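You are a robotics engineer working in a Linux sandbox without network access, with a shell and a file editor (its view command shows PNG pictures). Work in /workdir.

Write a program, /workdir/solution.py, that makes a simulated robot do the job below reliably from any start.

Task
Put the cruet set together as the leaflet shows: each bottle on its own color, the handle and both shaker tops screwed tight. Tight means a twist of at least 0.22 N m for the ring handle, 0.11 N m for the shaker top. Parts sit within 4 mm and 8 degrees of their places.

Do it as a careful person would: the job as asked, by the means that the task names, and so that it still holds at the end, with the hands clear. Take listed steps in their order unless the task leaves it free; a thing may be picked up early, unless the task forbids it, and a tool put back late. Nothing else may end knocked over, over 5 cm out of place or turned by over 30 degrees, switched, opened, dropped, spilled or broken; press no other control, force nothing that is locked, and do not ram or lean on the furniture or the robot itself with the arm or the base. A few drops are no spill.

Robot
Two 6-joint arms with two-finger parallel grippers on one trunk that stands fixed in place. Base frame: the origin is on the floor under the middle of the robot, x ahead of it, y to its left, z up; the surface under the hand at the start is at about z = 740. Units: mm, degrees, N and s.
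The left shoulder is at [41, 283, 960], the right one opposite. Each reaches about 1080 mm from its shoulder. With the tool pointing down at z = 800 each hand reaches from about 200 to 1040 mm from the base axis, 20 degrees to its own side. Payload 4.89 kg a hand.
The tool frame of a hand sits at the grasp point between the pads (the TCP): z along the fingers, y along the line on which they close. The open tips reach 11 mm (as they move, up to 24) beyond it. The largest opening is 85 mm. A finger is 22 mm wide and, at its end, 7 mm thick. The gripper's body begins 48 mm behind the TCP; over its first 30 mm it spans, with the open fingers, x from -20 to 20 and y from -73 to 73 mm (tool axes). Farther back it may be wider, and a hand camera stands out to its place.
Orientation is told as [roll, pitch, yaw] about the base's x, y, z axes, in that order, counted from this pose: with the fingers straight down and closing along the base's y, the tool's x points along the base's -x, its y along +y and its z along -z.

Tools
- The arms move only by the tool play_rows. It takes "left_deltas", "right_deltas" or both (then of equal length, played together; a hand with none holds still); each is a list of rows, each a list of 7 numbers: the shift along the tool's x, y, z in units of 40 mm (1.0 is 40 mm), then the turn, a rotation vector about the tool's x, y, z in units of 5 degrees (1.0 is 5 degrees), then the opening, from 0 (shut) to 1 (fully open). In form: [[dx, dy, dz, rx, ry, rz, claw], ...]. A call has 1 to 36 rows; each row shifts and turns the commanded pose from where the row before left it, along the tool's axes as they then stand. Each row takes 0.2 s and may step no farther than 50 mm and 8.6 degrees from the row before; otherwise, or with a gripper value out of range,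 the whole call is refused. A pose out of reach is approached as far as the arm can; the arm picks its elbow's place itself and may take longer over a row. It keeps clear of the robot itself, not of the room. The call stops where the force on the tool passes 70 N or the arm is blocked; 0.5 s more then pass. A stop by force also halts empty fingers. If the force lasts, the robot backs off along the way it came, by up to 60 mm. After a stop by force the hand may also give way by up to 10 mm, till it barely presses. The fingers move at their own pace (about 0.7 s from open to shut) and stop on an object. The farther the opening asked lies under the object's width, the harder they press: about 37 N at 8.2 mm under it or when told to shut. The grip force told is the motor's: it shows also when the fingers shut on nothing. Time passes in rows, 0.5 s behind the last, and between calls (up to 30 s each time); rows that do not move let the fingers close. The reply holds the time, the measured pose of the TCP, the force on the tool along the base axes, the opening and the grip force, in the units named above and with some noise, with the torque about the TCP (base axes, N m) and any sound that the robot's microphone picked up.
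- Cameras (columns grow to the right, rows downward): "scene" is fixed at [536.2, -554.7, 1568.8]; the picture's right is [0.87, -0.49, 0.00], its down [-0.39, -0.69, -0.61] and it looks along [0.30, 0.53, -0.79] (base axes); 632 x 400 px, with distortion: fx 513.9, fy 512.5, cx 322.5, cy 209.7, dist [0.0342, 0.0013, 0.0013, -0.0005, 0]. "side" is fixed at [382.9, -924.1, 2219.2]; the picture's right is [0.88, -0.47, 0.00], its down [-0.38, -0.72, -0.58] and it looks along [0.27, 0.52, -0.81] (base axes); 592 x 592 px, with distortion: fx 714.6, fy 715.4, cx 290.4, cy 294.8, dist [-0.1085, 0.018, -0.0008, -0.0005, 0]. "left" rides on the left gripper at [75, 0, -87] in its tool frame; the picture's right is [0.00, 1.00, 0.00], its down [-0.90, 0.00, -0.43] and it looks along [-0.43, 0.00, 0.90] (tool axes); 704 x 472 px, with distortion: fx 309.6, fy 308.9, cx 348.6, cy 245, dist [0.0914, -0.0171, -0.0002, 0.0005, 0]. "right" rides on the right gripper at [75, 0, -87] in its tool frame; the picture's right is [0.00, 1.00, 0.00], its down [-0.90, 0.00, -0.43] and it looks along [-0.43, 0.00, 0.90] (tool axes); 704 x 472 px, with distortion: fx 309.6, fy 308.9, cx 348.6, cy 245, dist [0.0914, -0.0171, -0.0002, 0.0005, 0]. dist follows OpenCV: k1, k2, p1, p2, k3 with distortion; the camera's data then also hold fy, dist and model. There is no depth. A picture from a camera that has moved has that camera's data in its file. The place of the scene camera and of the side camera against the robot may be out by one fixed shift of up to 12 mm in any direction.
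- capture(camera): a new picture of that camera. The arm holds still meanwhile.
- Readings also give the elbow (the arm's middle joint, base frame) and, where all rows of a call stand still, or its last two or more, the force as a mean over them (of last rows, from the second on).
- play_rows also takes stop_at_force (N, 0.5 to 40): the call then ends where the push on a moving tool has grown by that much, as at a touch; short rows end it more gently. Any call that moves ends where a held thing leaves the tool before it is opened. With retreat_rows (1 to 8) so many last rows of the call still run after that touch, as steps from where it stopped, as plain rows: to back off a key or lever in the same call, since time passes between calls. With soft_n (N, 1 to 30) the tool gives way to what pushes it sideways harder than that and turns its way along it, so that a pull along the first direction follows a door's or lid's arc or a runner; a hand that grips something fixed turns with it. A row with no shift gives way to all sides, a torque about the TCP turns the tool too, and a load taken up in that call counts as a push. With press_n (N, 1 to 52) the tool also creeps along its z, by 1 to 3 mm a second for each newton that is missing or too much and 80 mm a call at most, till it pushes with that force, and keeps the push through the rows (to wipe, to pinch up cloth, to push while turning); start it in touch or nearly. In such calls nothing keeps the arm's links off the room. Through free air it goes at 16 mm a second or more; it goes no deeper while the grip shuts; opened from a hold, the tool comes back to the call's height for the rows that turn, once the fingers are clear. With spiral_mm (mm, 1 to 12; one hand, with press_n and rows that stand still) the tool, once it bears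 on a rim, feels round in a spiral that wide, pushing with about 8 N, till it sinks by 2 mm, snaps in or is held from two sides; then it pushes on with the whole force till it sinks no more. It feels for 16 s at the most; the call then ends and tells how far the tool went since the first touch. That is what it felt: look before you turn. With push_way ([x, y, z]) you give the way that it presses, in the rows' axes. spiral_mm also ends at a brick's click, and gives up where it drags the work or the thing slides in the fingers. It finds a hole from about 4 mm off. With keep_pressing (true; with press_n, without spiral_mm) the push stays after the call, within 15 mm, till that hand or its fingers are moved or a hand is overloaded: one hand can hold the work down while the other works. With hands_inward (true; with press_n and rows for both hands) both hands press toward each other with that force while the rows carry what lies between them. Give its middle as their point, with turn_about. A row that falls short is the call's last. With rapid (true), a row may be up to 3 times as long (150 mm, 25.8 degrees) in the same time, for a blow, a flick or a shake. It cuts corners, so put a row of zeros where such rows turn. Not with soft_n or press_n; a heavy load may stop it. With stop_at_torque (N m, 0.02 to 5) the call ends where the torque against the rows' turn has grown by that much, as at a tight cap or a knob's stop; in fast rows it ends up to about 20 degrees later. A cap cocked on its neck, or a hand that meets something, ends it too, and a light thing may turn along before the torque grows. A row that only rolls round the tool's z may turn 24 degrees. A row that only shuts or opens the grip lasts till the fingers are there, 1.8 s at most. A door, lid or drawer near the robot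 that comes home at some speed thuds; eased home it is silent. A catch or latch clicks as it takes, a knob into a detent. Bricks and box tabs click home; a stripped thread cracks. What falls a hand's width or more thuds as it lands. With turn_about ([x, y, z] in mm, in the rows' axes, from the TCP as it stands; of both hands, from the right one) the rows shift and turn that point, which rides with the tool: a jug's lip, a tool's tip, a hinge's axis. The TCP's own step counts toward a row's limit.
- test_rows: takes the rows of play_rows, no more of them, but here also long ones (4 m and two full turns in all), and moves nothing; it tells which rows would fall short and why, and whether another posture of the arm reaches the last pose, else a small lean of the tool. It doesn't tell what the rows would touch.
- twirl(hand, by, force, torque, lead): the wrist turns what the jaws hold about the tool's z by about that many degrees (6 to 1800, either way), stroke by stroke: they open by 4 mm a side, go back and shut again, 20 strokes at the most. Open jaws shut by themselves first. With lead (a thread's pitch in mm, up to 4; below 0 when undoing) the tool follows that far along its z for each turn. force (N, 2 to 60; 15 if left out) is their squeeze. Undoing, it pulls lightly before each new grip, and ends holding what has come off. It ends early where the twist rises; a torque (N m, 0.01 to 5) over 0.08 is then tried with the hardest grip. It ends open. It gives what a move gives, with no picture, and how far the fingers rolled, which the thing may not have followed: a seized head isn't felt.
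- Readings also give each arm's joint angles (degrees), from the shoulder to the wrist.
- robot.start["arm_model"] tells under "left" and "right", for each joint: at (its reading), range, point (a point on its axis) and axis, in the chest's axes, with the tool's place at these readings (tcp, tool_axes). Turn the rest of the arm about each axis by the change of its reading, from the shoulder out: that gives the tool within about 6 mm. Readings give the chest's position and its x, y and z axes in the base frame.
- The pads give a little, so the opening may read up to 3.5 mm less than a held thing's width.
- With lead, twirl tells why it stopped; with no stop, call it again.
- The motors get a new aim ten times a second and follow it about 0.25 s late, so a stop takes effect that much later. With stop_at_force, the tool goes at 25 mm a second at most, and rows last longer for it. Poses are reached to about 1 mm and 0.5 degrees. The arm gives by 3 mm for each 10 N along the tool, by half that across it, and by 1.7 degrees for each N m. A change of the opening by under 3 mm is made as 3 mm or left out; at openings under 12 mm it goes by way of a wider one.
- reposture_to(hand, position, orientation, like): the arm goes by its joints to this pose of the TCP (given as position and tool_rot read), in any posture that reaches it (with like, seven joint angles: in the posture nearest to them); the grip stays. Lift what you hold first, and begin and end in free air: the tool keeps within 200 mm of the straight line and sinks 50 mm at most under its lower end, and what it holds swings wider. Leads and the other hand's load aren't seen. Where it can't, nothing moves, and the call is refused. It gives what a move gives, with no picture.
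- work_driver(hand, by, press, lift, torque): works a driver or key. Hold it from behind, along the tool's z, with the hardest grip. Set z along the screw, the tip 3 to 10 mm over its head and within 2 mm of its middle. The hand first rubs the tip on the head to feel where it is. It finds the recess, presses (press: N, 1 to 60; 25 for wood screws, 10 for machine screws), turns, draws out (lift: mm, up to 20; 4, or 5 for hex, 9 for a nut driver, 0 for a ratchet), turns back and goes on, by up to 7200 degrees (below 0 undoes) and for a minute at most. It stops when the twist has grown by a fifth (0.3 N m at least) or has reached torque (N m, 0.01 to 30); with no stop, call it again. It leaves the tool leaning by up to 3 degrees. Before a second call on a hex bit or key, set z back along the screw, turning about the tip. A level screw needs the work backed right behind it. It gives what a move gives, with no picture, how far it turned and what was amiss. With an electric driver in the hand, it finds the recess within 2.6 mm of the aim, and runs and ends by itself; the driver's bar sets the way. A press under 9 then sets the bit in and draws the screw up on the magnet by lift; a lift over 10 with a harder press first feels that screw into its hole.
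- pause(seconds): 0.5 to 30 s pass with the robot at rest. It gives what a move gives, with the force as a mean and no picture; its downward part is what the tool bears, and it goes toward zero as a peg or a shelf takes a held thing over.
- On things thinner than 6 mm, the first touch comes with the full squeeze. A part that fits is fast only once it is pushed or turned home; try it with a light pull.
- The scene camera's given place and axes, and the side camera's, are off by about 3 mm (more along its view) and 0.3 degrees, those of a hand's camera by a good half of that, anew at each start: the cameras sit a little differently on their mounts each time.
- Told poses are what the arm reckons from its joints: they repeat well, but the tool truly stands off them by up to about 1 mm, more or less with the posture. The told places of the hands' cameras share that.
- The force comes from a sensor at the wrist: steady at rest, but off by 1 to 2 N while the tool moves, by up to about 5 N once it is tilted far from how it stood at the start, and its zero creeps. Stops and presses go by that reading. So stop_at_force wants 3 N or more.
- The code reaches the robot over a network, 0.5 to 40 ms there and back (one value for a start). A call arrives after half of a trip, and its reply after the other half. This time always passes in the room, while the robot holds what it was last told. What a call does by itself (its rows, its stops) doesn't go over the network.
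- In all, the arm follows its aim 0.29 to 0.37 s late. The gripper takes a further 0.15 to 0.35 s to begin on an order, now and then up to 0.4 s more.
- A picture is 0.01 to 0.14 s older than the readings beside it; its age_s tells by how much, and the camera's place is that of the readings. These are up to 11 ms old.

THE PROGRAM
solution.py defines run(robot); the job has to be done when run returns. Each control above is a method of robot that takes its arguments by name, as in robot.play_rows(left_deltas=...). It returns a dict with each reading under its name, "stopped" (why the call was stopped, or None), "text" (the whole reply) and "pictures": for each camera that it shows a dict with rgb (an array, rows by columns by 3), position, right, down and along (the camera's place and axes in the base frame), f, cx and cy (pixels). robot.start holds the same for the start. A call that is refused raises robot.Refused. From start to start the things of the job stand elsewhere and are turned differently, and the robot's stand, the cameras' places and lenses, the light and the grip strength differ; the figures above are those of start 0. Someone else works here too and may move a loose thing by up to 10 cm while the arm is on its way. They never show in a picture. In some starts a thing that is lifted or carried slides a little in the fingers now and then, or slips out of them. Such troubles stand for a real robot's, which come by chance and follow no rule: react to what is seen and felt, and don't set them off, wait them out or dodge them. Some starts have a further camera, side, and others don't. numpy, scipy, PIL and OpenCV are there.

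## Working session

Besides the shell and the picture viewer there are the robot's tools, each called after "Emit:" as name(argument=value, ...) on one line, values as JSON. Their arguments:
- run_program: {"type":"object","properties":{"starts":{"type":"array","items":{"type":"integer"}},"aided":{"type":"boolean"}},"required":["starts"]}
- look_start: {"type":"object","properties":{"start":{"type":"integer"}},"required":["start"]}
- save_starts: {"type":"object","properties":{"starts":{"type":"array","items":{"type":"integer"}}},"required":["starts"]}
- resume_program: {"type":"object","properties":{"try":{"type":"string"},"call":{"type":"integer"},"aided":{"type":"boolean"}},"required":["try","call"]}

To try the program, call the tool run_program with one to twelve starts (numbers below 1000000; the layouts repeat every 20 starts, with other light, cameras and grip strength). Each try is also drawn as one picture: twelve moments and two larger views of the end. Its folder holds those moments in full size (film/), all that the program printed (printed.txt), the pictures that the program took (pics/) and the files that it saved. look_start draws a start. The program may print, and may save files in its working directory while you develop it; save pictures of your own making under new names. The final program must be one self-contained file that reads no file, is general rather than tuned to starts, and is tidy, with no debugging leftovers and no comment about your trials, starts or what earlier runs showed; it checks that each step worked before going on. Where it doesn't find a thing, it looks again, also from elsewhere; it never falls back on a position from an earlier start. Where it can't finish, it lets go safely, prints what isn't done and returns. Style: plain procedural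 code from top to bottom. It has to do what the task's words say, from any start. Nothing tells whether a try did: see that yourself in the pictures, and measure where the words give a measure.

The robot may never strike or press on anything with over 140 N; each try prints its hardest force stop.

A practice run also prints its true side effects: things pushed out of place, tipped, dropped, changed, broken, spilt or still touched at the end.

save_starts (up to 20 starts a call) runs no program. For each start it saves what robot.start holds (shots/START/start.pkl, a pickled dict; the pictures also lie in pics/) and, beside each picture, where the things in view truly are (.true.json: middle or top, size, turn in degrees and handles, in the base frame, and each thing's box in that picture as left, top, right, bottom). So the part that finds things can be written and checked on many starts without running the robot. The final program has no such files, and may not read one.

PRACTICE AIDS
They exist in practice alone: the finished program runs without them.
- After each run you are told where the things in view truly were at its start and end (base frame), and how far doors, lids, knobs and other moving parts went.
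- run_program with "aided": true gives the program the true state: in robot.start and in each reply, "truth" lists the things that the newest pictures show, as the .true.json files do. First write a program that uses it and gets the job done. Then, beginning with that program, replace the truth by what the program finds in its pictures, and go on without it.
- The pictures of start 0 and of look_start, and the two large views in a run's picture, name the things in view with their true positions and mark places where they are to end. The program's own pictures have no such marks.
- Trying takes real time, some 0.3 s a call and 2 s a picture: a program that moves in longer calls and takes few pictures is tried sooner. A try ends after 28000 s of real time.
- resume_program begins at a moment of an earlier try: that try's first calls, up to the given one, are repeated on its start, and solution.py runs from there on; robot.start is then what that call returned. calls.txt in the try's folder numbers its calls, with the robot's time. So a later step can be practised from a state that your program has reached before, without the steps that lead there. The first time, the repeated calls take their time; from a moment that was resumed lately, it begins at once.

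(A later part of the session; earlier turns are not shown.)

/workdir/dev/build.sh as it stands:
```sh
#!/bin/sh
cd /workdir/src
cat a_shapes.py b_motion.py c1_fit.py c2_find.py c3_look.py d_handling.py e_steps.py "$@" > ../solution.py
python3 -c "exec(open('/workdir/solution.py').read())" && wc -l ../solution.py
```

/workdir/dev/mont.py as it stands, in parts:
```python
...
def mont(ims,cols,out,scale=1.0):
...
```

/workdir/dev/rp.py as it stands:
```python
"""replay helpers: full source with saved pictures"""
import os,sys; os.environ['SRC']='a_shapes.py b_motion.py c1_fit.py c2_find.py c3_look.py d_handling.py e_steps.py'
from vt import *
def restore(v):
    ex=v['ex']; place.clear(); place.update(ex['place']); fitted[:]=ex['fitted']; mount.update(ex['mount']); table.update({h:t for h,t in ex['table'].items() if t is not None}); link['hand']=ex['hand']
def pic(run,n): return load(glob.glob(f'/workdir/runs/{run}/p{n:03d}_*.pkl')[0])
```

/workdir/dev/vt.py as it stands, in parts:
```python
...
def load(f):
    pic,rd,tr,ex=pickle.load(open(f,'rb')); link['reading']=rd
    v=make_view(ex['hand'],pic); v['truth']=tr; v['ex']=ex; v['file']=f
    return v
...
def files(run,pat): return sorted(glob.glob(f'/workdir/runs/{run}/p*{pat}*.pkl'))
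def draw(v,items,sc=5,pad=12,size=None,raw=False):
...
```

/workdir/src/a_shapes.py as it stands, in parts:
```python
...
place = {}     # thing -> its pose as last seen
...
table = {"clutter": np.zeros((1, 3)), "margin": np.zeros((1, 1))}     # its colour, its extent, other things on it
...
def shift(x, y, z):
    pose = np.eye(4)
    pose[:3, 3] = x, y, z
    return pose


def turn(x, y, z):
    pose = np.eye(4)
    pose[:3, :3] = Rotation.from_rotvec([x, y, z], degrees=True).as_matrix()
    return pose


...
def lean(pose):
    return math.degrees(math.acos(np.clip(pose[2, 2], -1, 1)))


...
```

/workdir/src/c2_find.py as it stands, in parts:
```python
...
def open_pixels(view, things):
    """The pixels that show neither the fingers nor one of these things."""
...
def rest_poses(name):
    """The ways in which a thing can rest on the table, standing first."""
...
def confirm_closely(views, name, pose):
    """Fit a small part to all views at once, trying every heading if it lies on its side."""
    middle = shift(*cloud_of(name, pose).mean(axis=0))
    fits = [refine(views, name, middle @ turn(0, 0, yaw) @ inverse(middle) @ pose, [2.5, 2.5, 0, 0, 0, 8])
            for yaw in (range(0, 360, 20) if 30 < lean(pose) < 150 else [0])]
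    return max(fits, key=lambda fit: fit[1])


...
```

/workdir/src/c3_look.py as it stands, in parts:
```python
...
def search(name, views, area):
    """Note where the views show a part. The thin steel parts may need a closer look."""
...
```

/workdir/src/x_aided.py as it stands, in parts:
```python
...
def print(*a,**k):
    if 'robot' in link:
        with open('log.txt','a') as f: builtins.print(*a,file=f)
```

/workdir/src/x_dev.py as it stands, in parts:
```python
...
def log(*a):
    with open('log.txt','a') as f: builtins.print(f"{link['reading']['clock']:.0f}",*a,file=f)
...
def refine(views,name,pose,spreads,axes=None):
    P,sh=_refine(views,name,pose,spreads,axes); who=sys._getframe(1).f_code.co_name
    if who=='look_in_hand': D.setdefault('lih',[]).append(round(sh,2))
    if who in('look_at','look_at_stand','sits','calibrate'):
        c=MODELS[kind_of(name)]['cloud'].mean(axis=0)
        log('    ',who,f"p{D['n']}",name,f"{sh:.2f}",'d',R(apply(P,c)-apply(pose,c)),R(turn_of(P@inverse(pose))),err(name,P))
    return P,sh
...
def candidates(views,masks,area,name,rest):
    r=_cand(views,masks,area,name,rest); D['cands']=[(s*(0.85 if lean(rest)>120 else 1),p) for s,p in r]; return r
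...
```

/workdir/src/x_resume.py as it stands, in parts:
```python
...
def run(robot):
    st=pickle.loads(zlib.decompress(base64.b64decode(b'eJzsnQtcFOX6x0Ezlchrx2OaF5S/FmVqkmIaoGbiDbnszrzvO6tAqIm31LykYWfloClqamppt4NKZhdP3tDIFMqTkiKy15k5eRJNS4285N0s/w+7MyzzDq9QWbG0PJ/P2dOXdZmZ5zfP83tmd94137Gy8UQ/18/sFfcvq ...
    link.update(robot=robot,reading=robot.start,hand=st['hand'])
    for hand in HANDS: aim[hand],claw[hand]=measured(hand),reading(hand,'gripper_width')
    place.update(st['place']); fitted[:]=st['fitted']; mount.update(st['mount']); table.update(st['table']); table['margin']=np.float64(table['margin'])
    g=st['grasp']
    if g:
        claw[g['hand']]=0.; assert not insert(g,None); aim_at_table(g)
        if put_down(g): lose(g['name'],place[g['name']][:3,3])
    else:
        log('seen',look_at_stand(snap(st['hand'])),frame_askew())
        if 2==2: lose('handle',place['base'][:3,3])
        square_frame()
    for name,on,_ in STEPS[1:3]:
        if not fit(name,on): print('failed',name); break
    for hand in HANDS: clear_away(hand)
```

```bash
cd /workdir; grep -vE 'look_at|look_in' $(ls -d runs/* | tail -1)/log.txt | cut -c1-150; cd dev; OMP_NUM_THREADS=1 python3 mkres.py 028_start117 21 2 3; cd ..; dev/build.sh x_dev.py x_resume.py
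```

```text
192 seen False 2.080999692064694
204 take_hold (True, 'askew', 4.4) 
208 square_frame (True, -0.4) 
208 plan_fitting ('handle', 'none') 
236 pick_up ('handle', 'left', True, 'tilt', 1, 'cost', 7.2, 'w', 23.5) 
246 touch_down ('handle', -0.3, [0.0, -0.7, 0.2]) 
249 put_down ('handle', True, [740.0, 190.0, 754.0], 97) 
249 set_out ('handle', True) cpu12
249 plan_fitting ('handle', 'none') 
266 pick_up ('handle', 'left', True, 'tilt', 49, 'cost', 18.7, 'w', 24.1) 
278 touch_down ('handle', -0.2, [0.1, -1.2, -0.2]) 
281 put_down ('handle', True, [740.0, 190.0, 740.0], 0) 
281 set_out ('handle', True) 
298 pick_up ('handle', 'left', True, 'tilt', 0, 'cost', 6.2, 'w', 7.6) 
309 touch_down ('handle', 3.8, [-3.1, 2.1, -1.9]) 
309 insert ('handle', True) 
309 centre handle 0.0 0.0 7.6 [-3.1, 2.1, -1.9]
443 screw ('handle', True, 'stroke', 180.0, [0.01, 0.12, 0.2, 0.26, 0.35, 0.39, 0.47]) 
447      sits p10 handle 0.36 d [0.0, 0.4, 0.0] [-0.3, 0.2, -0.2] err[-0.4, -0.0, -0.2] lean 0/0
447 sits ('handle', True) 
469 pick_up ('pepper', 'right', True, 'tilt', 8, 'cost', 10.2, 'w', 36.1) 
485 touch_down ('pepper', -0.9, [-0.1, 0.1, 1.0]) 
485 insert ('pepper', True) 
489      sits p13 pepper 0.52 d [-0.2, -0.8, -0.3] [0.3, -0.1, -0.1] err[0.9, 0.2, -0.2] lean 0/0
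489 sits ('pepper', True) 
505 pick_up ('salt', 'right', True, 'tilt', 8, 'cost', 10.7, 'w', 36.1) 
522 touch_down ('salt', 0.4, [0.7, 0.4, 0.5]) 
522 insert ('salt', True) 
526      sits p16 salt 0.23 d [0.3, 0.3, -0.5] [-0.1, 0.1, 0.1] err[0.9, -0.5, -0.9] lean 0/0
526 sits ('salt', True) 
1608 ../solution.py
```

Emit:
resume_program(try="027_start117", call=246, aided=true)

```text
start 117: the program ran to its end; ended at 587 s after 101 calls; force stops 0; side effects: none; picture: runs/033_start117/film.png
truly, at the start (base frame, mm): cruet stand base middle [833.0, 105.0, 782.0], turned -90.0 degrees; bottle frame middle [719.0, 291.0, 750.0], turned 68.0 degrees; oil cruet middle [724.0, -228.0, 790.0], turned -31.0 degrees; cruet stopper middle [918.0, 416.0, 760.0], turned 166.0 degrees; vinegar cruet middle [670.0, 77.0, 790.0], turned -34.0 degrees; cruet stopper middle [795.0, 541.0, 760.0], turned 158.0 degrees; salt shaker middle [806.0, -51.0, 779.0], turned -103.0 degrees; pepper shaker middle [936.0, -43.0, 779.0], turned -126.0 degrees; ring handle middle [895.0, 307.0, 749.0], turned 142.0 degrees; shaker top middle [823.0, -204.0, 751.0], turned 54.0 degrees; shaker top middle [664.0, -34.0, 751.0], turned -156.0 degrees; stopper holder middle [820.0, 450.0, 751.0], turned -90.0 degrees
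truly, at the end (base frame, mm): cruet stand base middle [571.0, -160.0, 782.0], turned -135.0 degrees; bottle frame middle [571.0, -160.0, 801.0], turned 45.0 degrees; oil cruet middle [724.0, -228.0, 790.0], turned -31.0 degrees; cruet stopper middle [918.0, 416.0, 760.0], turned 166.0 degrees; vinegar cruet middle [670.0, 77.0, 790.0], turned -34.0 degrees; cruet stopper middle [795.0, 541.0, 760.0], turned 158.0 degrees; salt shaker middle [806.0, -51.0, 779.0], turned -103.0 degrees; pepper shaker middle [936.0, -43.0, 779.0], turned -126.0 degrees; ring handle middle [470.0, -162.0, 754.0], turned 158.0 degrees; shaker top middle [823.0, -204.0, 751.0], turned 54.0 degrees; shaker top middle [664.0, -34.0, 751.0], turned -156.0 degrees
failed handle
```

```bash
cd /workdir; grep -vE 'look_at_stand' $(ls -d runs/* | tail -1)/log.txt | cut -c1-150
```

```text
372 seen True 3.6877865411122173
372 lose ('handle', [570.0, -160.0, 740.0]) 
392 take_hold (True, 'askew', 3.4) 
397 square_frame (True, 0.4) 
413 locate handle None  97:0.37*0.26 0:0.37*0.12 0:0.32*0.07 
413 locate handle [451.0, -201.0, 754.0] cerr[0.1, -2.1, -5.1] lean 97/87 97:0.37*0.19 0:0.37*0.12 97:0.26*0.10 
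437 locate handle None  97:0.38*0.16 0:0.39*0.13 97:0.23*0.12 
475 locate oil [724.0, -228.0, 740.0] err[-0.4, -0.0, 0.0] lean 0/0 0:0.44*0.69 
475 locate pepper [936.0, -43.0, 740.0] err[-0.3, -0.1, 0.0] lean 0/0 0:0.36*0.47 90:0.39*0.17 90:0.32*0.17 
475 locate vinegar [669.0, 77.0, 740.0] err[-0.5, -0.4, -0.0] lean 0/0 0:0.37*0.59 90:0.41*0.19 90:0.44*0.17 
475 locate base [571.0, -160.0, 740.0] err[-0.2, -0.1, 0.0] lean 0/0 0:0.59*0.48 
475 locate salt [805.0, -51.0, 740.0] err[-0.7, -0.3, 0.0] lean 0/0 0:0.46*0.49 90:0.35*0.16 90:0.35*0.16 
475 locate holder [819.0, 450.0, 740.0]  0:0.25*0.83 
475 locate handle None  0:0.33*0.17 97:0.21*0.11 0:0.38*0.06 
475 locate top1 [664.0, -34.0, 740.0] err[-0.2, -0.3, 0.0] lean 0/0 0:0.61*0.67 0:0.58*0.64 90:0.55*0.30 
475 locate top2 [823.0, -204.0, 740.0] err[-0.4, 0.1, 0.0] lean 0/0 0:0.58*0.64 
475 locate stopper1 [793.0, 540.0, 740.0] err[-2.1, -1.0, 0.5] lean 0/0 0:0.68*0.44 0:0.62*0.42 
475 locate stopper2 [917.0, 415.0, 740.0] err[-1.5, -0.8, 0.5] lean 0/0 0:0.62*0.42 
533 locate oil [724.0, -228.0, 740.0] err[-0.5, 0.0, -0.0] lean 0/0 0:0.44*0.64 90:0.44*0.11 90:0.43*0.08 
533 locate pepper [935.0, -43.0, 740.0] err[-0.6, -0.2, 0.0] lean 0/0 0:0.38*0.44 90:0.37*0.14 90:0.39*0.11 
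533 locate vinegar [669.0, 76.0, 740.0] err[-0.7, -0.6, 0.0] lean 0/0 0:0.47*0.52 90:0.45*0.14 90:0.36*0.14 
533 locate base [571.0, -160.0, 740.0] err[-0.3, 0.0, -0.0] lean 0/0 0:0.59*0.48 
533 locate salt [805.0, -51.0, 740.0] err[-0.8, -0.2, 0.0] lean 0/0 0:0.49*0.51 90:0.33*0.21 90:0.33*0.06 
533 locate holder [819.0, 450.0, 740.0]  0:0.36*0.88 
533 locate handle None  0:0.30*0.20 0:0.30*0.19 97:0.23*0.11 
533 locate top1 [664.0, -34.0, 740.0] err[-0.2, -0.4, -0.0] lean 0/0 0:0.61*0.66 0:0.58*0.66 90:0.56*0.28 
533 locate top2 [823.0, -204.0, 740.0] err[-0.3, 0.3, 0.0] lean 0/0 0:0.58*0.66 
533 locate stopper1 [793.0, 541.0, 740.0] err[-1.5, -0.5, 0.5] lean 0/0 0:0.65*0.56 0:0.67*0.40 
533 locate stopper2 [917.0, 415.0, 740.0] err[-1.1, -0.8, 0.5] lean 0/0 0:0.67*0.40 87:0.36*0.12 
533 locate handle None  97:0.29*0.14 97:0.16*0.10 0:0.28*0.04 
533 locate handle [1019.0, -196.0, 754.0] cerr[549.0, 7.8, -5.1] lean 97/87 97:0.29*0.18 97:0.16*0.11 0:0.27*0.05 cpu5
579 locate handle None  97:0.28*0.14 97:0.29*0.12 0:0.34*0.08 
```

```bash
cd /workdir; head -6 runs/032_start113/log.txt | cut -c1-150; ls runs/033_start117/*.pkl | sed 's/.*\///' | head -14 | tr '\n' ' '; grep -h ' sits p' runs/02[1-8]*/log.txt runs/03*/log.txt | awk '{n=$4; sub(/[12]$/,"",n); a[n]=a[n]" "$5} END{for(k in a) print k,a[k]}' | while read k rest; do echo $k $(echo $rest | tr ' ' '\n' | sort -n | head -6); done; cd dev; cat > lean2.py <<'EOF'
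from rp import *
views=[load(f) for f in files('033_start117','look_closer')[:3]]; restore(views[0])
P=shift(451,-201,754); spot=np.array([470.,-163]); area=(spot-75,spot+75); table['margin']=np.full((1,1),100.)
masks=[open_pixels(v,list(place)) for v in views]
score,pose=candidates(views,masks,area,'handle',rest_poses('handle')[1])[0]; ims=[]
for pitch in (0,-10):
    for roll_ in (0,-15,15):
        Q,sh=confirm_closely(views,'handle',pose@turn(pitch,0,0)@turn(0,0,roll_)); print(pitch,roll_,round(sh,2),(Q@shift(0,0,41.5))[:3,3],lean(Q))
        if roll_==0: ims+=[draw(v,[('handle',Q)],size=330,pad=20) for v in views]
mont(ims,3,'/workdir/m1.png')
EOF
OMP_NUM_THREADS=1 python3 lean2.py
```

```text
192      look_at_stand p1 frame 0.00 d [0.0, 0.0, 0.0] [0.0, 0.0, -0.0] err[-0.7, 0.2, -0.7] lean 0/0
192 seen False 2.080999692064694
195      look_at_stand p2 frame 0.54 d [-0.3, -0.6, -0.0] [0.0, 0.0, 2.0] err[-1.0, -0.3, -0.7] lean 0/0
195      look_at_stand p2 base 0.46 d [0.3, -0.2, 0.0] [0.0, 0.0, -2.3] err[-0.7, -0.6, -0.2] lean 0/0
204 take_hold (True, 'askew', 4.4) 
208      look_at_stand p3 frame 0.56 d [0.7, 0.3, -0.1] [0.0, 0.0, -5.0] err[-0.3, -1.0, -0.7] lean 0/0
p001_run.pkl p002_square_frame.pkl p003_square_frame.pkl p004_find.pkl p005_find.pkl p006_find.pkl p007_look_closer.pkl p008_look_closer.pkl p009_look_closer.pkl p010_survey.pkl p011_survey.pkl p012_survey.pkl p013_survey.pkl p014_survey.pkl oil 0.46 0.48 0.50 0.51 0.52 0.54
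stopper 0.17 0.20 0.34 0.41 0.43 0.44
vinegar 0.47 0.51 0.54 0.55 0.57 0.58
frame 0.41 0.43 0.48 0.49 0.50 0.51
salt 0.23 0.29 0.34 0.36 0.44 0.46
top 0.34 0.35 0.37 0.37 0.37 0.38
pepper 0.40 0.45 0.47 0.47 0.47 0.47
handle 0.30 0.30 0.31 0.31 0.32 0.33
0 0 0.15 [ 471.9  -164.53  748.84] 97.0
0 -15 0.16 [ 471.   -165.97  748.84] 97.0
0 15 0.16 [ 471.01 -165.76  748.84] 97.0
-10 0 0.18 [ 468.26 -162.75  756.07] 87.0
-10 -15 0.19 [ 468.57 -162.7   756.07] 87.0
-10 15 0.19 [ 468.33 -162.74  756.07] 87.0
```

View /workdir/m1.png

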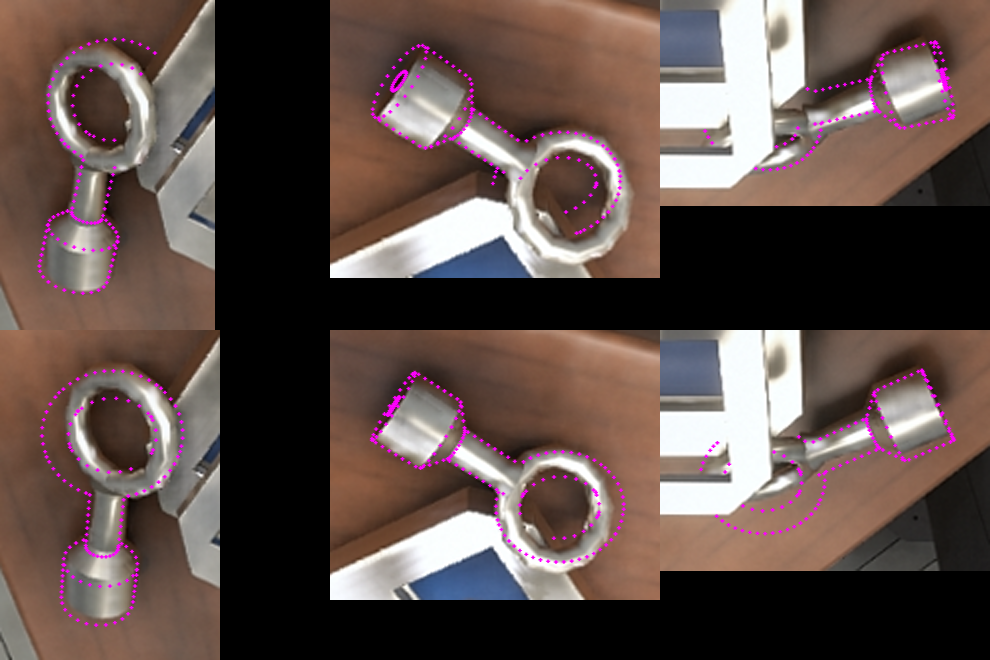

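```bash
cd /workdir/dev; cat >> lean2.py <<'EOF'
Q,sh=confirm_closely(views,'handle',pose)
for roll_ in range(-75,76,30):
    S,s2=refine(views,'handle',Q@turn(-8,0,0)@turn(0,0,roll_),[2,2,2,5,5,5]); print('roll',roll_,round(s2,2),(S@shift(0,0,41.5))[:3,3],round(lean(S)),S[2,0])
EOF
OMP_NUM_THREADS=1 python3 lean2.py | tail -6; cd ..; grep -A4 -E ' sits p[0-9]+ (stopper.|salt) 0\.[12]' runs/02[1-8]*/log.txt runs/03*/log.txt | grep 'sits' | cut -c6-150; cd dev; cat > sv.py <<'EOF'
from rp import *
ims=[]
for f in sorted(glob.glob('/workdir/runs/0[23]*/log.txt')):
    for l in open(f):
        m=re.search(r' sits p(\d+) (stopper.|salt) 0\.[12]',l)
        if m and f>'/workdir/runs/021':
            v=pic(f.split('/')[-2],int(m[1])); restore(v); ims.append((v,m[2],place[m[2]],dict(place),dict(mount)))
out=[]
for raw in (1,0):
    for v,n,P,pl,mo in ims: restore(v); out.append(draw(v,[(n,P)],size=300,pad=25,raw=raw))
mont(out,len(ims),'/workdir/m1.png')
EOF
OMP_NUM_THREADS=1 python3 sv.py
```

```text
roll -75 0.3 [ 470.14 -162.87  753.52] 87 -0.9028289911201565
roll -45 0.34 [ 469.96 -162.92  752.95] 88 -0.6864189333868899
roll -15 0.27 [ 470.   -162.77  753.97] 86 -0.29709657242257725
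roll 15 0.28 [ 470.06 -162.81  753.7 ] 86 0.18806275346642276
roll 45 0.24 [ 470.35 -162.95  753.44] 87 0.7223401793827114
roll 75 0.25 [ 470.13 -162.85  753.68] 86 0.9751178709340553
028_start113/log.txt:555      sits p40 salt 0.29 d [0.2, -0.2, -0.0] [0.0, 0.0, -0.4] err[1.1, 0.0, -0.4] lean 0/0
028_start113/log.txt-555 sits ('salt', True) 
028_start113/log.txt:1020      sits p60 stopper1 0.20 d [-0.1, 0.3, -0.1] [-0.0, 0.0, 0.0] cerr[-23.2, 114.8, 108.7] lean 0/87
028_start113/log.txt:1024      sits p61 stopper1 0.17 d [-0.1, -0.1, -0.0] [0.0, 0.1, -0.0] cerr[-23.3, 113.8, 108.7] lean 0/87
028_start113/log.txt-1028 sits ('stopper1', False) 
032_start113/log.txt:526      sits p16 salt 0.23 d [0.3, 0.3, -0.5] [-0.1, 0.1, 0.1] err[0.9, -0.5, -0.9] lean 0/0
032_start113/log.txt-526 sits ('salt', True) 
```

View /workdir/m1.png

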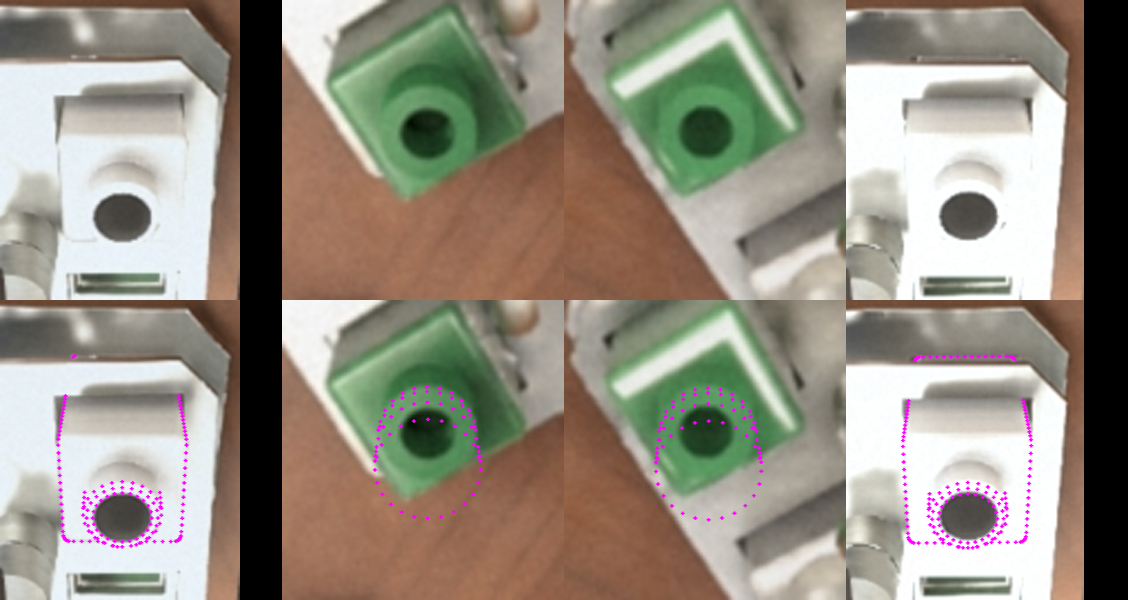

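```bash
cd /workdir; awk '$1>=975 && $1<=1200' runs/028_start113/log.txt | sed 's/np.float64//g' | grep -v 'look_at_stand' | cut -c1-165; grep -h 'touch_down (.stopper' runs/02[1-8]*/log.txt | awk -F, '{print $2}' | sort -n | tr -d ' ' | tr '\n' ' '
```

```text
977      sits p57 top2 0.46 d [0.1, 0.3, -0.0] [-0.1, -0.0, 0.0] err[0.4, -0.8, -0.4] lean 0/0
977 sits ('top2', True) 
982      look_at p58 stopper1 0.55 d [-2.1, -0.3, 0.0] [0.0, 0.0, -0.0] err[0.1, -0.6, 0.5] lean 0/0
994 pick_up ('stopper1', 'left', True, 'tilt', 0, 'cost', 6.4, 'w', 20.7) 
1000      look_in_hand p59 stopper1 0.38 d [-0.1, 0.6, -2.0] [-0.3, -0.2, -0.0] err[-0.1, -2.0, -0.9] lean 0/1 [(0.38), (0.38), (0.14), (0.14)]
1005 touch_down ('stopper1', 12.3, [-0.2, -0.7, 1.8]) 
1005 insert ('stopper1', True) 
1008   !! left None ['heard: thud'] [662.3, -15.5, 899.0] 29.7
1020      sits p60 stopper1 0.20 d [-0.1, 0.3, -0.1] [-0.0, 0.0, 0.0] cerr[-23.2, 114.8, 108.7] lean 0/87
1024      sits p61 stopper1 0.17 d [-0.1, -0.1, -0.0] [0.0, 0.1, -0.0] cerr[-23.3, 113.8, 108.7] lean 0/87
1028 sits ('stopper1', False) 
1028 lose ('stopper1', [662.0, -16.0, 838.0]) 
1048 locate stopper1 [669.0, -142.0, 749.0] cerr[1.2, -0.5, 0.1] lean 87/87 87:0.43*0.39 87:0.35*0.38 87:0.46*0.17 
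1071 locate stopper1 [669.0, -142.0, 749.0] cerr[0.8, -0.6, 0.1] lean 87/87 87:0.45*0.43 87:0.38*0.43 87:0.37*0.43 
1071 plan_fitting ('stopper1', 'none') 
1090      look_at p68 stopper1 0.59 d [-0.1, -0.1, 0.0] [0.0, -0.0, -0.1] cerr[0.7, -0.7, 0.1] lean 87/87
1102 pick_up ('stopper1', 'right', True, 'tilt', 1, 'cost', 5.8, 'w', 20.7) 
1105      look_in_hand p69 stopper1 0.38 d [-0.9, 0.5, 0.1] [-0.1, -0.1, -0.0] cerr[0.3, 0.2, -0.1] lean 87/87 [(0.38), (0.24), (0.12), (0.09)]
1110 touch_down ('stopper1', 0.4, [0.0, 0.6, 1.1]) 
1113 put_down ('stopper1', True, [550.0, -100.0, 749.0], 87) 
1113 set_out ('stopper1', True) cpu12
1113 plan_fitting ('stopper1', 'none') 
1117      look_at p70 stopper1 0.07 d [1.1, 3.9, 0.0] [-0.0, 0.0, -2.0] cerr[-5.1, -10.3, 0.1] lean 87/87
1117 lose ('stopper1', [550.0, -100.0, 749.0]) 
1117 pick_up ('stopper1', 'right', False, 'tilt', 39, 'cost', 15.7, 'w', 41.2) 
1117 set_out ('stopper1', True) 
1131 locate stopper1 [557.0, -87.0, 749.0] cerr[0.9, -0.4, 0.1] lean 87/87 87:0.41*0.40 87:0.34*0.39 87:0.32*0.38 
1153 locate stopper1 [557.0, -87.0, 749.0] cerr[0.9, -0.5, 0.1] lean 87/87 87:0.41*0.39 87:0.35*0.39 87:0.33*0.36 
1153 plan_fitting ('stopper1', 'none') 
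1164      look_at p77 stopper1 0.42 d [0.6, 0.1, 0.0] [0.0, 0.0, -0.8] cerr[1.5, -0.4, 0.1] lean 87/87
1176 pick_up ('stopper1', 'right', True, 'tilt', 39, 'cost', 15.7, 'w', 21.3) 
1182      look_in_hand p78 stopper1 0.27 d [0.1, -0.1, -1.4] [-0.0, -0.2, 0.0] err[-0.4, 0.5, -0.3] lean 0/3 [(0.27), (0.26), (0.13), (0.11)]
1187 touch_down ('stopper1', -0.2, [0.2, 0.0, 0.6]) 
1189 put_down ('stopper1', True, [550.0, -100.0, 740.0], 0) 
1189 set_out ('stopper1', True) 
1193      look_at p79 stopper1 0.61 d [-0.7, -2.1, 0.0] [0.0, 0.0, -0.0] err[0.3, -0.1, -0.5] lean 0/0
-1.0 -0.8 -0.7 -0.6 -0.5 -0.5 -0.5 -0.4 -0.4 -0.3 -0.3 -0.2 -0.2 -0.1 -0.1 -0.0 -0.0 0.0 0.0 0.0 0.0 0.2 0.3 0.3 0.3 0.4 0.4 0.4 0.4 0.4 0.4 0.5 0.7 0.8 7.1 7.6 7.7 8.1 8.6 9.1 9.3 9.8 9.8 9.8 9.9 9.9 10.0 10.0 10.0 10.1 10.2 10.2 10.3 10.4 10.4 10.5 10.7 10.8 10.8 10.8 11.0 11.1 11.1 11.1 11.1 11.2 11.3 11.6 11.6 11.6 11.6 11.6 11.6 11.6 11.7 11.7 11.7 11.8 11.8 12.0 12.0 12.1 12.1 12.1 12.2 12.2 12.3 12.4 12.6 12.7 12.7 12.8 13.2 
```

```bash
cd /workdir; ls; ls src dev bak; cat dev/build.sh; wc -l src/*.py
```

```text
bak
dev
m1.png
pics
runs
shots
solution.py
src
start0
bak:
solution_023.py
solution_027.py
src_018
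src_021
src_023
src_025
src_027

dev:
ask.py
build.sh
chart.py
dims.json
dims.py
dt.py
explore1.py
explore10.py
explore2.py
explore3.py
explore4.py
explore5.py
explore6.py
explore7.py
explore8.py
explore9.py
f117.py
inh.py
ins.py
lay.py
lean.py
lean2.py
lib0.py
lib1.py
lih.py
lih2.py
lint.py
lying.py
m1.png
m2.png
mc.py
mcv.py
mkres.py
mont.py
plantest.py
reach_an.py
rp.py
slips.py
sv.py
t1.py
t2.py
t3.py
viz.py
vt.py

src:
a_shapes.py
b_motion.py
c1_fit.py
c2_find.py
c3_look.py
d_handling.py
e_steps.py
x_abort.py
x_aided.py
x_dev.py
x_drop.py
x_reach.py
x_resume.py
x_short.py
#!/bin/sh
cd /workdir/src
cat a_shapes.py b_motion.py c1_fit.py c2_find.py c3_look.py d_handling.py e_steps.py "$@" > ../solution.py
python3 -c "exec(open('/workdir/solution.py').read())" && wc -l ../solution.py
   207 src/a_shapes.py
   216 src/b_motion.py
   155 src/c1_fit.py
   194 src/c2_find.py
   167 src/c3_look.py
   262 src/d_handling.py
   297 src/e_steps.py
     8 src/x_abort.py
    86 src/x_aided.py
    91 src/x_dev.py
    27 src/x_drop.py
    26 src/x_reach.py
    19 src/x_resume.py
    13 src/x_short.py
  1768 total
```

```bash
cd /workdir; cat src/a_shapes.py src/b_motion.py
```

```text
"""Assemble the cruet set: base, frame, ring handle, bottles, shaker tops, stoppers.

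Lengths are mm, angles degrees, forces N, twists N m. A pose is a 4 x 4 matrix.
A part's own frame has its origin in the middle of its foot and z along its axis.
"""
import math
from itertools import product

import cv2
import numpy as np
from scipy import ndimage
from scipy.spatial import cKDTree
from scipy.spatial.transform import Rotation

TABLE = 740.0
HANDS = {"left": 1, "right": -1}
BOTTLES = ("pepper", "salt", "vinegar", "oil")
SMALL = ("top1", "top2", "stopper1", "stopper2")
PARTS = ("base", "frame", "handle") + BOTTLES + SMALL
POCKETS = {"pepper": (34, -34), "salt": (-34, -34), "vinegar": (34, 34), "oil": (-34, 34)}
COLOURS = {"pepper": "blue", "salt": "white", "vinegar": "red", "oil": "green"}
HEIGHTS = {"pepper": 78, "salt": 78, "vinegar": 100, "oil": 100}
SQUARE_ON = (0, 90, 180, 270)
POCKET_FLOOR, FRAME_SEAT, POST_TOP, HANDLE_SEAT, PIN_TOP, CORK = 12, 50, 67, 71, 84, 14

link = {}      # the robot and its latest reading
aim = {}       # hand -> commanded pose of its tool
claw = {}      # hand -> commanded opening
place = {}     # thing -> its pose as last seen
fitted = []    # parts that sit in the stand
missed = {}    # part -> where it was when it went missing
table = {"clutter": np.zeros((1, 3)), "margin": np.zeros((1, 1))}     # its colour, its extent, other things on it


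# ---------------------------------------------------------------- poses

def shift(x, y, z):
    pose = np.eye(4)
    pose[:3, 3] = x, y, z
    return pose


def turn(x, y, z):
    pose = np.eye(4)
    pose[:3, :3] = Rotation.from_rotvec([x, y, z], degrees=True).as_matrix()
    return pose


def inverse(pose):
    return np.linalg.inv(pose)


def apply(pose, points):
    return points @ pose[:3, :3].T + pose[:3, 3]


def unit(v):
    return v / np.maximum(np.linalg.norm(v, axis=-1, keepdims=True), 1e-9)


def turn_of(pose):
    return Rotation.from_matrix(pose[:3, :3]).as_rotvec(degrees=True)


def gap(a, b):
    return np.linalg.norm(a[:3, 3] - b[:3, 3])


def angle(a, b):
    return np.linalg.norm(turn_of(inverse(a) @ b))


def lean(pose):
    return math.degrees(math.acos(np.clip(pose[2, 2], -1, 1)))


def kind_of(name):
    return name.rstrip("12")


# ---------------------------------------------------------------- shapes of the parts
# A shape is a list of skins. A skin is a series of closed outlines, from the
# underside round the outside to the top, with a colour for each band between them.

def circle(radius, z, apart=0.0):
    """A circle, or with its quarters set apart, a square with round corners."""
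    a = (np.arange(24) + 0.5) * np.pi / 12
    ways = np.c_[np.cos(a), np.sin(a)]
    return np.c_[1.005 * radius * ways + apart * np.sign(ways), np.full(24, z)]


def oblong(half, z, cut=0.01, at=(0, 0)):
    x, y = np.broadcast_to(half, 2)
    side = np.array([(x, cut - y), (x, y - cut), (x - cut, y), (cut - x, y)])
    return np.c_[np.r_[side, -side] + at, np.full(8, z)]


def skin(outlines, colours):
    return np.array(outlines), [colours] * (len(outlines) - 1) if isinstance(colours, str) else colours


def turned(profile, colours):
    return skin([circle(r + 0.01, z) for r, z in profile], colours)


def base_shape():
    skins = [skin([oblong(68, 0, 15), oblong(70, 0, 16), oblong(70, 17, 16), oblong(54, 17, 1)], "steel"),
             turned([(15, 17), (13, 17), (7.5, 26), (7.5, 44), (12, 46), (12, 50), (0, 50)], "steel"),
             skin([oblong(5, 50), oblong(5, POST_TOP), oblong(0.1, POST_TOP)], "steel"),
             turned([(2.7, POST_TOP), (2.7, PIN_TOP), (0, PIN_TOP)], "steel")]
    for name, at in POCKETS.items():
        pocket = [oblong(half, z, at=at) for half, z in ((34, 17), (19.4, 17), (19.4, 12), (17, 12), (0.1, 12))]
        skins.append(skin(pocket, ["steel"] * 3 + [COLOURS[name]]))
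    return skins


def frame_shape():
    skins = [skin([oblong(62, 0, 11), oblong(63.9, 0, 12), oblong(63.9, 4, 12), oblong(54, 4, 1)], "steel"),
             turned([(12.2, 4), (12.2, 21), (8, 21)], "steel"),
             skin([oblong(8, 21), oblong(5.6, 21), oblong(5.6, 0)], ["steel", "dark"])]
    for at in POCKETS.values():
        skins.append(skin([oblong(28.5, 4, at=28.5 * np.sign(at)), oblong(19.6, 4, at=at),
                           oblong(19.6, 0, at=at), oblong(21, 0, at=at)], "steel"))
    return skins


def handle_shape():
    ring = [apply(shift(0, 0, 62.2) @ turn(90, 0, 0), circle(16.5 + 3.8 * math.cos(a), 3.8 * math.sin(a)))
            for a in np.arange(-6, 8) * np.pi / 6]
    return [turned([(0, 0), (3.2, 0), (12, 0), (12, 16.3), (5.2, 22.3), (5.2, 45)], ["dark"] + ["steel"] * 4),
            skin(ring, "steel")]


def bottle_shape(name):
    top, colour = HEIGHTS[name], COLOURS[name]
    neck = [(10.7, 65.7), (10.7, 76.6), (9.7, top), (8, top)] if top < 90 else [(10.5, 81.3), (10.5, top), (5.8, top)]
    shoulder = neck[0][1]
    body = [circle(2.2 * math.cos(a) + 0.01, (2.2 if k < 4 else shoulder - 2.2) + 2.2 * math.sin(a), 15.6)
            for k, a in enumerate(np.radians([-90, -60, -30, 0, 0, 30, 60, 90]))]
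    return [skin([circle(0, 0)] + body + [circle(0, shoulder)], colour),
            turned(neck + [(0, top)], [colour] * (len(neck) - 1) + ["dark"])]


SHAPES = {
    "base": base_shape(),
    "frame": frame_shape(),
    "handle": handle_shape(),
    **{name: bottle_shape(name) for name in BOTTLES},
    "top": [turned([(0, 16), (11.2, 16), (11.2, 0), (14.4, 0), (14.4, 16.3), (9.1, 22), (0, 22)],
                   ["grey"] * 2 + ["steel"] * 4)],
    "stopper": [turned([(0, 0), (5.2, 0), (5.2, CORK), (10.3, CORK), (10.3, 17.5), (5, 21.5), (10.35, 25.2),
                        (10.35, 36.2), (6, 39.6), (3, 40.9), (0, 41.2)], ["wood"] * 2 + ["steel"] * 8)],
    "holder": [skin([oblong((45, 22), 0), oblong((45, 22), 22), oblong(0.1, 22)], "wood")],
}


def make_model(skins):
    """Triangles, surface points with their normals and colours, and edges of a shape."""
    triangles, surface, edges = [], [], []
    for outlines, colours in skins:
        after = np.roll(outlines, -1, axis=1)
        normals = unit(np.cross(after[1:] - outlines[:-1], outlines[1:] - after[:-1]))
        for j, colour in enumerate(colours):
            for i in range(outlines.shape[1]):
                a, b, c, d = outlines[j, i], after[j, i], after[j + 1, i], outlines[j + 1, i]
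                wide = max(np.linalg.norm(b - a), np.linalg.norm(c - d))
                edges.append((a, d, normals[j, i], normals[j, i - 1], {colour}))
                if wide < 0.1:
                    continue
                triangles += [(a, b, c), (a, c, d)]
                if j:
                    edges.append((a, b, normals[j, i], normals[j - 1, i], {colour, colours[j - 1]}))
                for v in spread(np.linalg.norm(d - a), 4):
                    p, q = a + v * (d - a), b + v * (c - b)
                    surface += [(p + u * (q - p), normals[j, i], colour) for u in spread(np.linalg.norm(q - p), 4)]
    marks = [(a + u * (b - a), unit(b - a), m, n, len(paints) > 1 or m @ n < 0.83, paints == {"steel"},
              length / len(spread(length, 2.5)))
             for a, b, m, n, paints in edges for length in [np.linalg.norm(b - a)] if length > 0.5
             for u in spread(length, 2.5) if len(paints) > 1 or m @ n < 0.9999]
    model = dict(zip(("points", "normals", "colours"), map(np.array, zip(*surface))))
    model.update(zip(("edge", "along", "left", "right", "sharp", "shiny", "length"), map(np.array, zip(*marks))))
    model["triangles"] = np.array(triangles)
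    cloud = np.r_[model["points"], model["edge"][model["sharp"]]]
    model["cloud"] = cloud[np.unique(np.round(cloud / 3.5), axis=0, return_index=True)[1]]
    return model


def spread(length, spacing):
    count = max(1, round(length / spacing))
    return (np.arange(count) + 0.5) / count


MODELS = {kind: make_model(skins) for kind, skins in SHAPES.items()}


def cloud_of(name, pose):
    return apply(pose, MODELS[kind_of(name)]["cloud"])


def obstacles(*but):
    """Points on all things but these. While the stand is missing, it counts as being all round its last place."""
    clouds = [cloud_of(name, pose) for name, pose in place.items() if name not in but]
    if "base" in missed:
        block = np.mgrid[-190:191:19, -190:191:19, 0:161:20].reshape(3, -1).T
        clouds.append(block[np.linalg.norm(block[:, :2], axis=1) < 190] + (*missed["base"], TABLE))
    return np.vstack([table["clutter"]] + clouds)


# ---------------------------------------------------------------- the arms

UPPER_ARM, FOREARM, WRIST_ASIDE, WRIST_LINK, WRIST_TO_TCP = 425, 392, 134, 100, 242
DOWN = np.diag([-1.0, 1.0, -1.0, 1.0])


def shoulder_of(hand):
    return np.array([60.0, 420.0 * HANDS[hand], 960.0])


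def nearest_hands(spot):
    return sorted(HANDS, key=lambda hand: np.linalg.norm(spot - shoulder_of(hand)[:2]))


def wrist_of(hand, position, axis):
    """The wrist's middle, the normal of the arm's plane and the way of the wrist's link."""
    wrist = position - WRIST_TO_TCP * axis
    x, y, _ = wrist - shoulder_of(hand)
    heading = math.atan2(y, x) + math.asin(HANDS[hand] * WRIST_ASIDE / max(math.hypot(x, y), WRIST_ASIDE))
    normal = np.array([-math.sin(heading), math.cos(heading), 0])
    return wrist, normal, unit(np.cross(axis, normal))


def spin_of(hand, tool):
    """How far the last joint is turned in this pose."""
    _, _, way = wrist_of(hand, tool[:3, 3], tool[:3, 2])
    return math.degrees(math.atan2(way @ -tool[:3, 1], way @ -tool[:3, 0]))


def tool_pose(hand, position, axis, spin):
    _, _, way = wrist_of(hand, position, axis)
    pose = shift(*position)
    pose[:3, :3] = np.c_[-way, np.cross(way, axis), axis]
    return pose @ turn(0, 0, -spin)


def arm_points(hand, tool):
    """Wrist, wrist link's end, forearm's end and elbow; None where the pose is out of reach."""
    wrist, normal, way = wrist_of(hand, tool[:3, 3], tool[:3, 2])
    knee = wrist - WRIST_LINK * way
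    end = knee + HANDS[hand] * WRIST_ASIDE * normal
    span = end - shoulder_of(hand)
    length = np.linalg.norm(span)
    at_other_arm = np.linalg.norm(wrist - shoulder_of(hand) * [1, -1, 1]) < 400
    if not 260 < length < UPPER_ARM + FOREARM - 14 or abs(spin_of(hand, tool)) > 169 or at_other_arm:
        return None
    ahead = (length ** 2 + UPPER_ARM ** 2 - FOREARM ** 2) / (2 * length)
    up = math.sqrt(UPPER_ARM ** 2 - ahead ** 2)
    return wrist, knee, end, shoulder_of(hand) + (ahead * span + up * np.cross(span, normal)) / length


def reachable(hand, *tools):
    return all(arm_points(hand, tool) is not None for tool in tools)


def tip_reach(width):
    """How far the finger tips stand beyond the TCP at this opening."""
    return math.sqrt(57.15 ** 2 - (width / 2 - 5.1) ** 2) - 32.85


def gripper_boxes(width):
    """Lower and upper corners of the boxes that make up the gripper's half on the +y side."""
    y, z = width / 2, tip_reach(width)
    return np.array([[(-11, y, z - 38), (11, y + 7, z)],
                     [(-11, y, z - 46), (11, y + 13, z - 6)],
                     [(-14, y + 3, z - 60), (14, y + 22, z - 30)],
                     [(-14, y + 3, z - 64), (14, y + 31, z - 39)],
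                     [(-20, 0, -100), (20, max(61, y + 31), -40)],
                     [(-40, 0, -200), (40, 43, -78)],
                     [(30, 0, -124), (88, 25, -80)],
                     [(88, 0, -124), (101, 25, -98)],
                     [(-57, 0, -126), (-30, 19, -83)]])


def table_room(tool, width):
    low, high = gripper_boxes(width).transpose(1, 0, 2)
    up = tool[2, :3] * [1, -np.sign(tool[2, 1]), 1]
    heights = tool[2, 3] - TABLE + np.minimum(low * up, high * up).sum(axis=1)
    return min(heights[:2].min(), heights[2:].min() - 8)


def room(hand, tool, width, points):
    """The least distance of gripper and forearm from the points."""
    local = apply(inverse(tool), points)
    local[:, 1] = np.abs(local[:, 1])
    local = local[(np.abs(local[:, 0]) < 140) & (local[:, 1] < 115) & (local[:, 2] < 65)]
    least = 40.0
    for low, high in gripper_boxes(width):
        beyond = np.maximum(np.maximum(low - local, local - high), 0)
        least = min(least, np.sqrt((beyond ** 2).sum(axis=1).min(initial=1e4)))
    joints = [tool[:3, 3] - 150 * tool[:3, 2], *(arm_points(hand, tool) or ())]
    for a, b in zip(joints, joints[1:]):
        if min(a[2], b[2]) < points[:, 2].max() + 110:
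            share = np.clip((points - a) @ (b - a) / ((b - a) @ (b - a)), 0, 1)
            least = min(least, np.linalg.norm(points - a - share[:, None] * (b - a), axis=1).min() - 68,
                        min(a[2], b[2]) - TABLE - 68)
    return least


# ---------------------------------------------------------------- moving

def reading(hand, what):
    return link["reading"][f"{hand}_{what}"]


def measured(hand):
    pose = shift(*reading(hand, "position"))
    pose[:3, :3] = Rotation.from_euler("xyz", reading(hand, "tool_rot"), degrees=True).as_matrix()
    return pose @ DOWN


def play(hand, poses, **options):
    """Lead the tool through these poses, a row each. True if it was stopped or fell short."""
    for first in range(0, len(poses), 36):
        rows = []
        for pose in poses[first:first + 36]:
            step = inverse(aim[hand]) @ pose
            rows.append([float(v) for v in (*step[:3, 3] / 40, *turn_of(step) / 5, claw[hand] / 85)])
            aim[hand] = pose
        link["reading"] = link["robot"].play_rows(**{f"{hand}_deltas": rows}, **options)
        stopped = link["reading"]["stopped"] or "out of reach" in link["reading"]["text"]
        if stopped or "press_n" in options:
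            aim[hand] = measured(hand)
        if stopped:
            return True
    return False


def blend(hand, a, b, share):
    """A pose between a and b; the last joint turns evenly, so it never winds past its end."""
    position, axis = ((1 - share) * a[:3, k] + share * b[:3, k] for k in (3, 2))
    if angle(a, b) < 20:
        pose = a @ turn(*share * turn_of(inverse(a) @ b))
        pose[:3, 3] = position
        return pose
    return tool_pose(hand, position, unit(axis), (1 - share) * spin_of(hand, a) + share * spin_of(hand, b))


def leg(hand, a, b, stride):
    count = max(1, math.ceil(gap(a, b) / stride), math.ceil(angle(a, b) / 8))
    while True:
        poses = [a] + [blend(hand, a, b, (i + 1) / count) for i in range(count)]
        if max(map(angle, poses, poses[1:])) < 8.2:
            return poses[1:]
        count += 1 + count // 4


def move(hand, *goals, stride=40, **options):
    stops = [aim[hand], *goals]
    return play(hand, [pose for a, b in zip(stops, goals) for pose in leg(hand, a, b, stride)], **options)


def rise(hand, height, stride=20, **options):
    return move(hand, shift(0, 0, height) @ aim[hand], stride=stride, **options)


def settle(hand, goal):
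    """Go to a pose in free air and take out what the readings show to be left over."""
    stopped = move(hand, goal, stride=15)
    for _ in range(3):
        if stopped or (gap(measured(hand), goal) < 0.3 and angle(measured(hand), goal) < 0.3):
            break
        aim[hand] = measured(hand)
        stopped = move(hand, goal)
    return stopped


def jaws(hand, width):
    claw[hand] = float(np.clip(width, 0, 85))
    play(hand, [aim[hand]])
    return reading(hand, "gripper_width")


def raised(hand, tool, level):
    """The pose brought up to this level, and toward or away from the shoulder as far as the reach asks."""
    high = shift(0, 0, max(0, level - tool[2, 3])) @ tool
    inward, spin = unit((shoulder_of(hand) - high[:3, 3]) * [1, 1, 0]), np.clip(spin_of(hand, tool), -165, 165)
    for length, way in product(range(0, 250, 8), (1, -1)):
        pose = tool_pose(hand, high[:3, 3] + way * length * inward, tool[:3, 2], spin) if length else high
        if reachable(hand, pose):
            return pose
    return high


def travel(hand, goal, load=None):
    """Go up, across and down to a pose, high enough to clear all things. load: (part, its pose in the hand)."""
    points = obstacles(*(load or ())[:1])
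    tree, width = cKDTree(points), reading(hand, "gripper_width")

    def clear(tool):
        if load:
            cloud = cloud_of(load[0], tool @ load[1])[::3]
            if cloud[:, 2].min() < TABLE + 18 or tree.query(cloud, distance_upper_bound=20)[0].min() < 20:
                return False
        return room(hand, tool, max(width, claw[hand]), points) > 18

    start = aim[hand]
    lowest = max(min(start[2, 3], goal[2, 3]), 0 if load else TABLE + 150)
    for level in np.arange(lowest, TABLE + 340, 15).tolist() or [lowest]:
        over = raised(hand, start, level), raised(hand, goal, level)
        if all(map(clear, [over[0]] + leg(hand, *over, 20))):
            break
    return move(hand, *over, goal, stride=25 if load else 45)


def park(hand):
    spot = shift(420, 520 * HANDS[hand], 1020) @ DOWN
    if gap(aim[hand], spot) > 20:
        travel(hand, spot)


def use(hand):
    """Make room for this hand by parking the other one."""
    park("left" if hand == "right" else "right")
```

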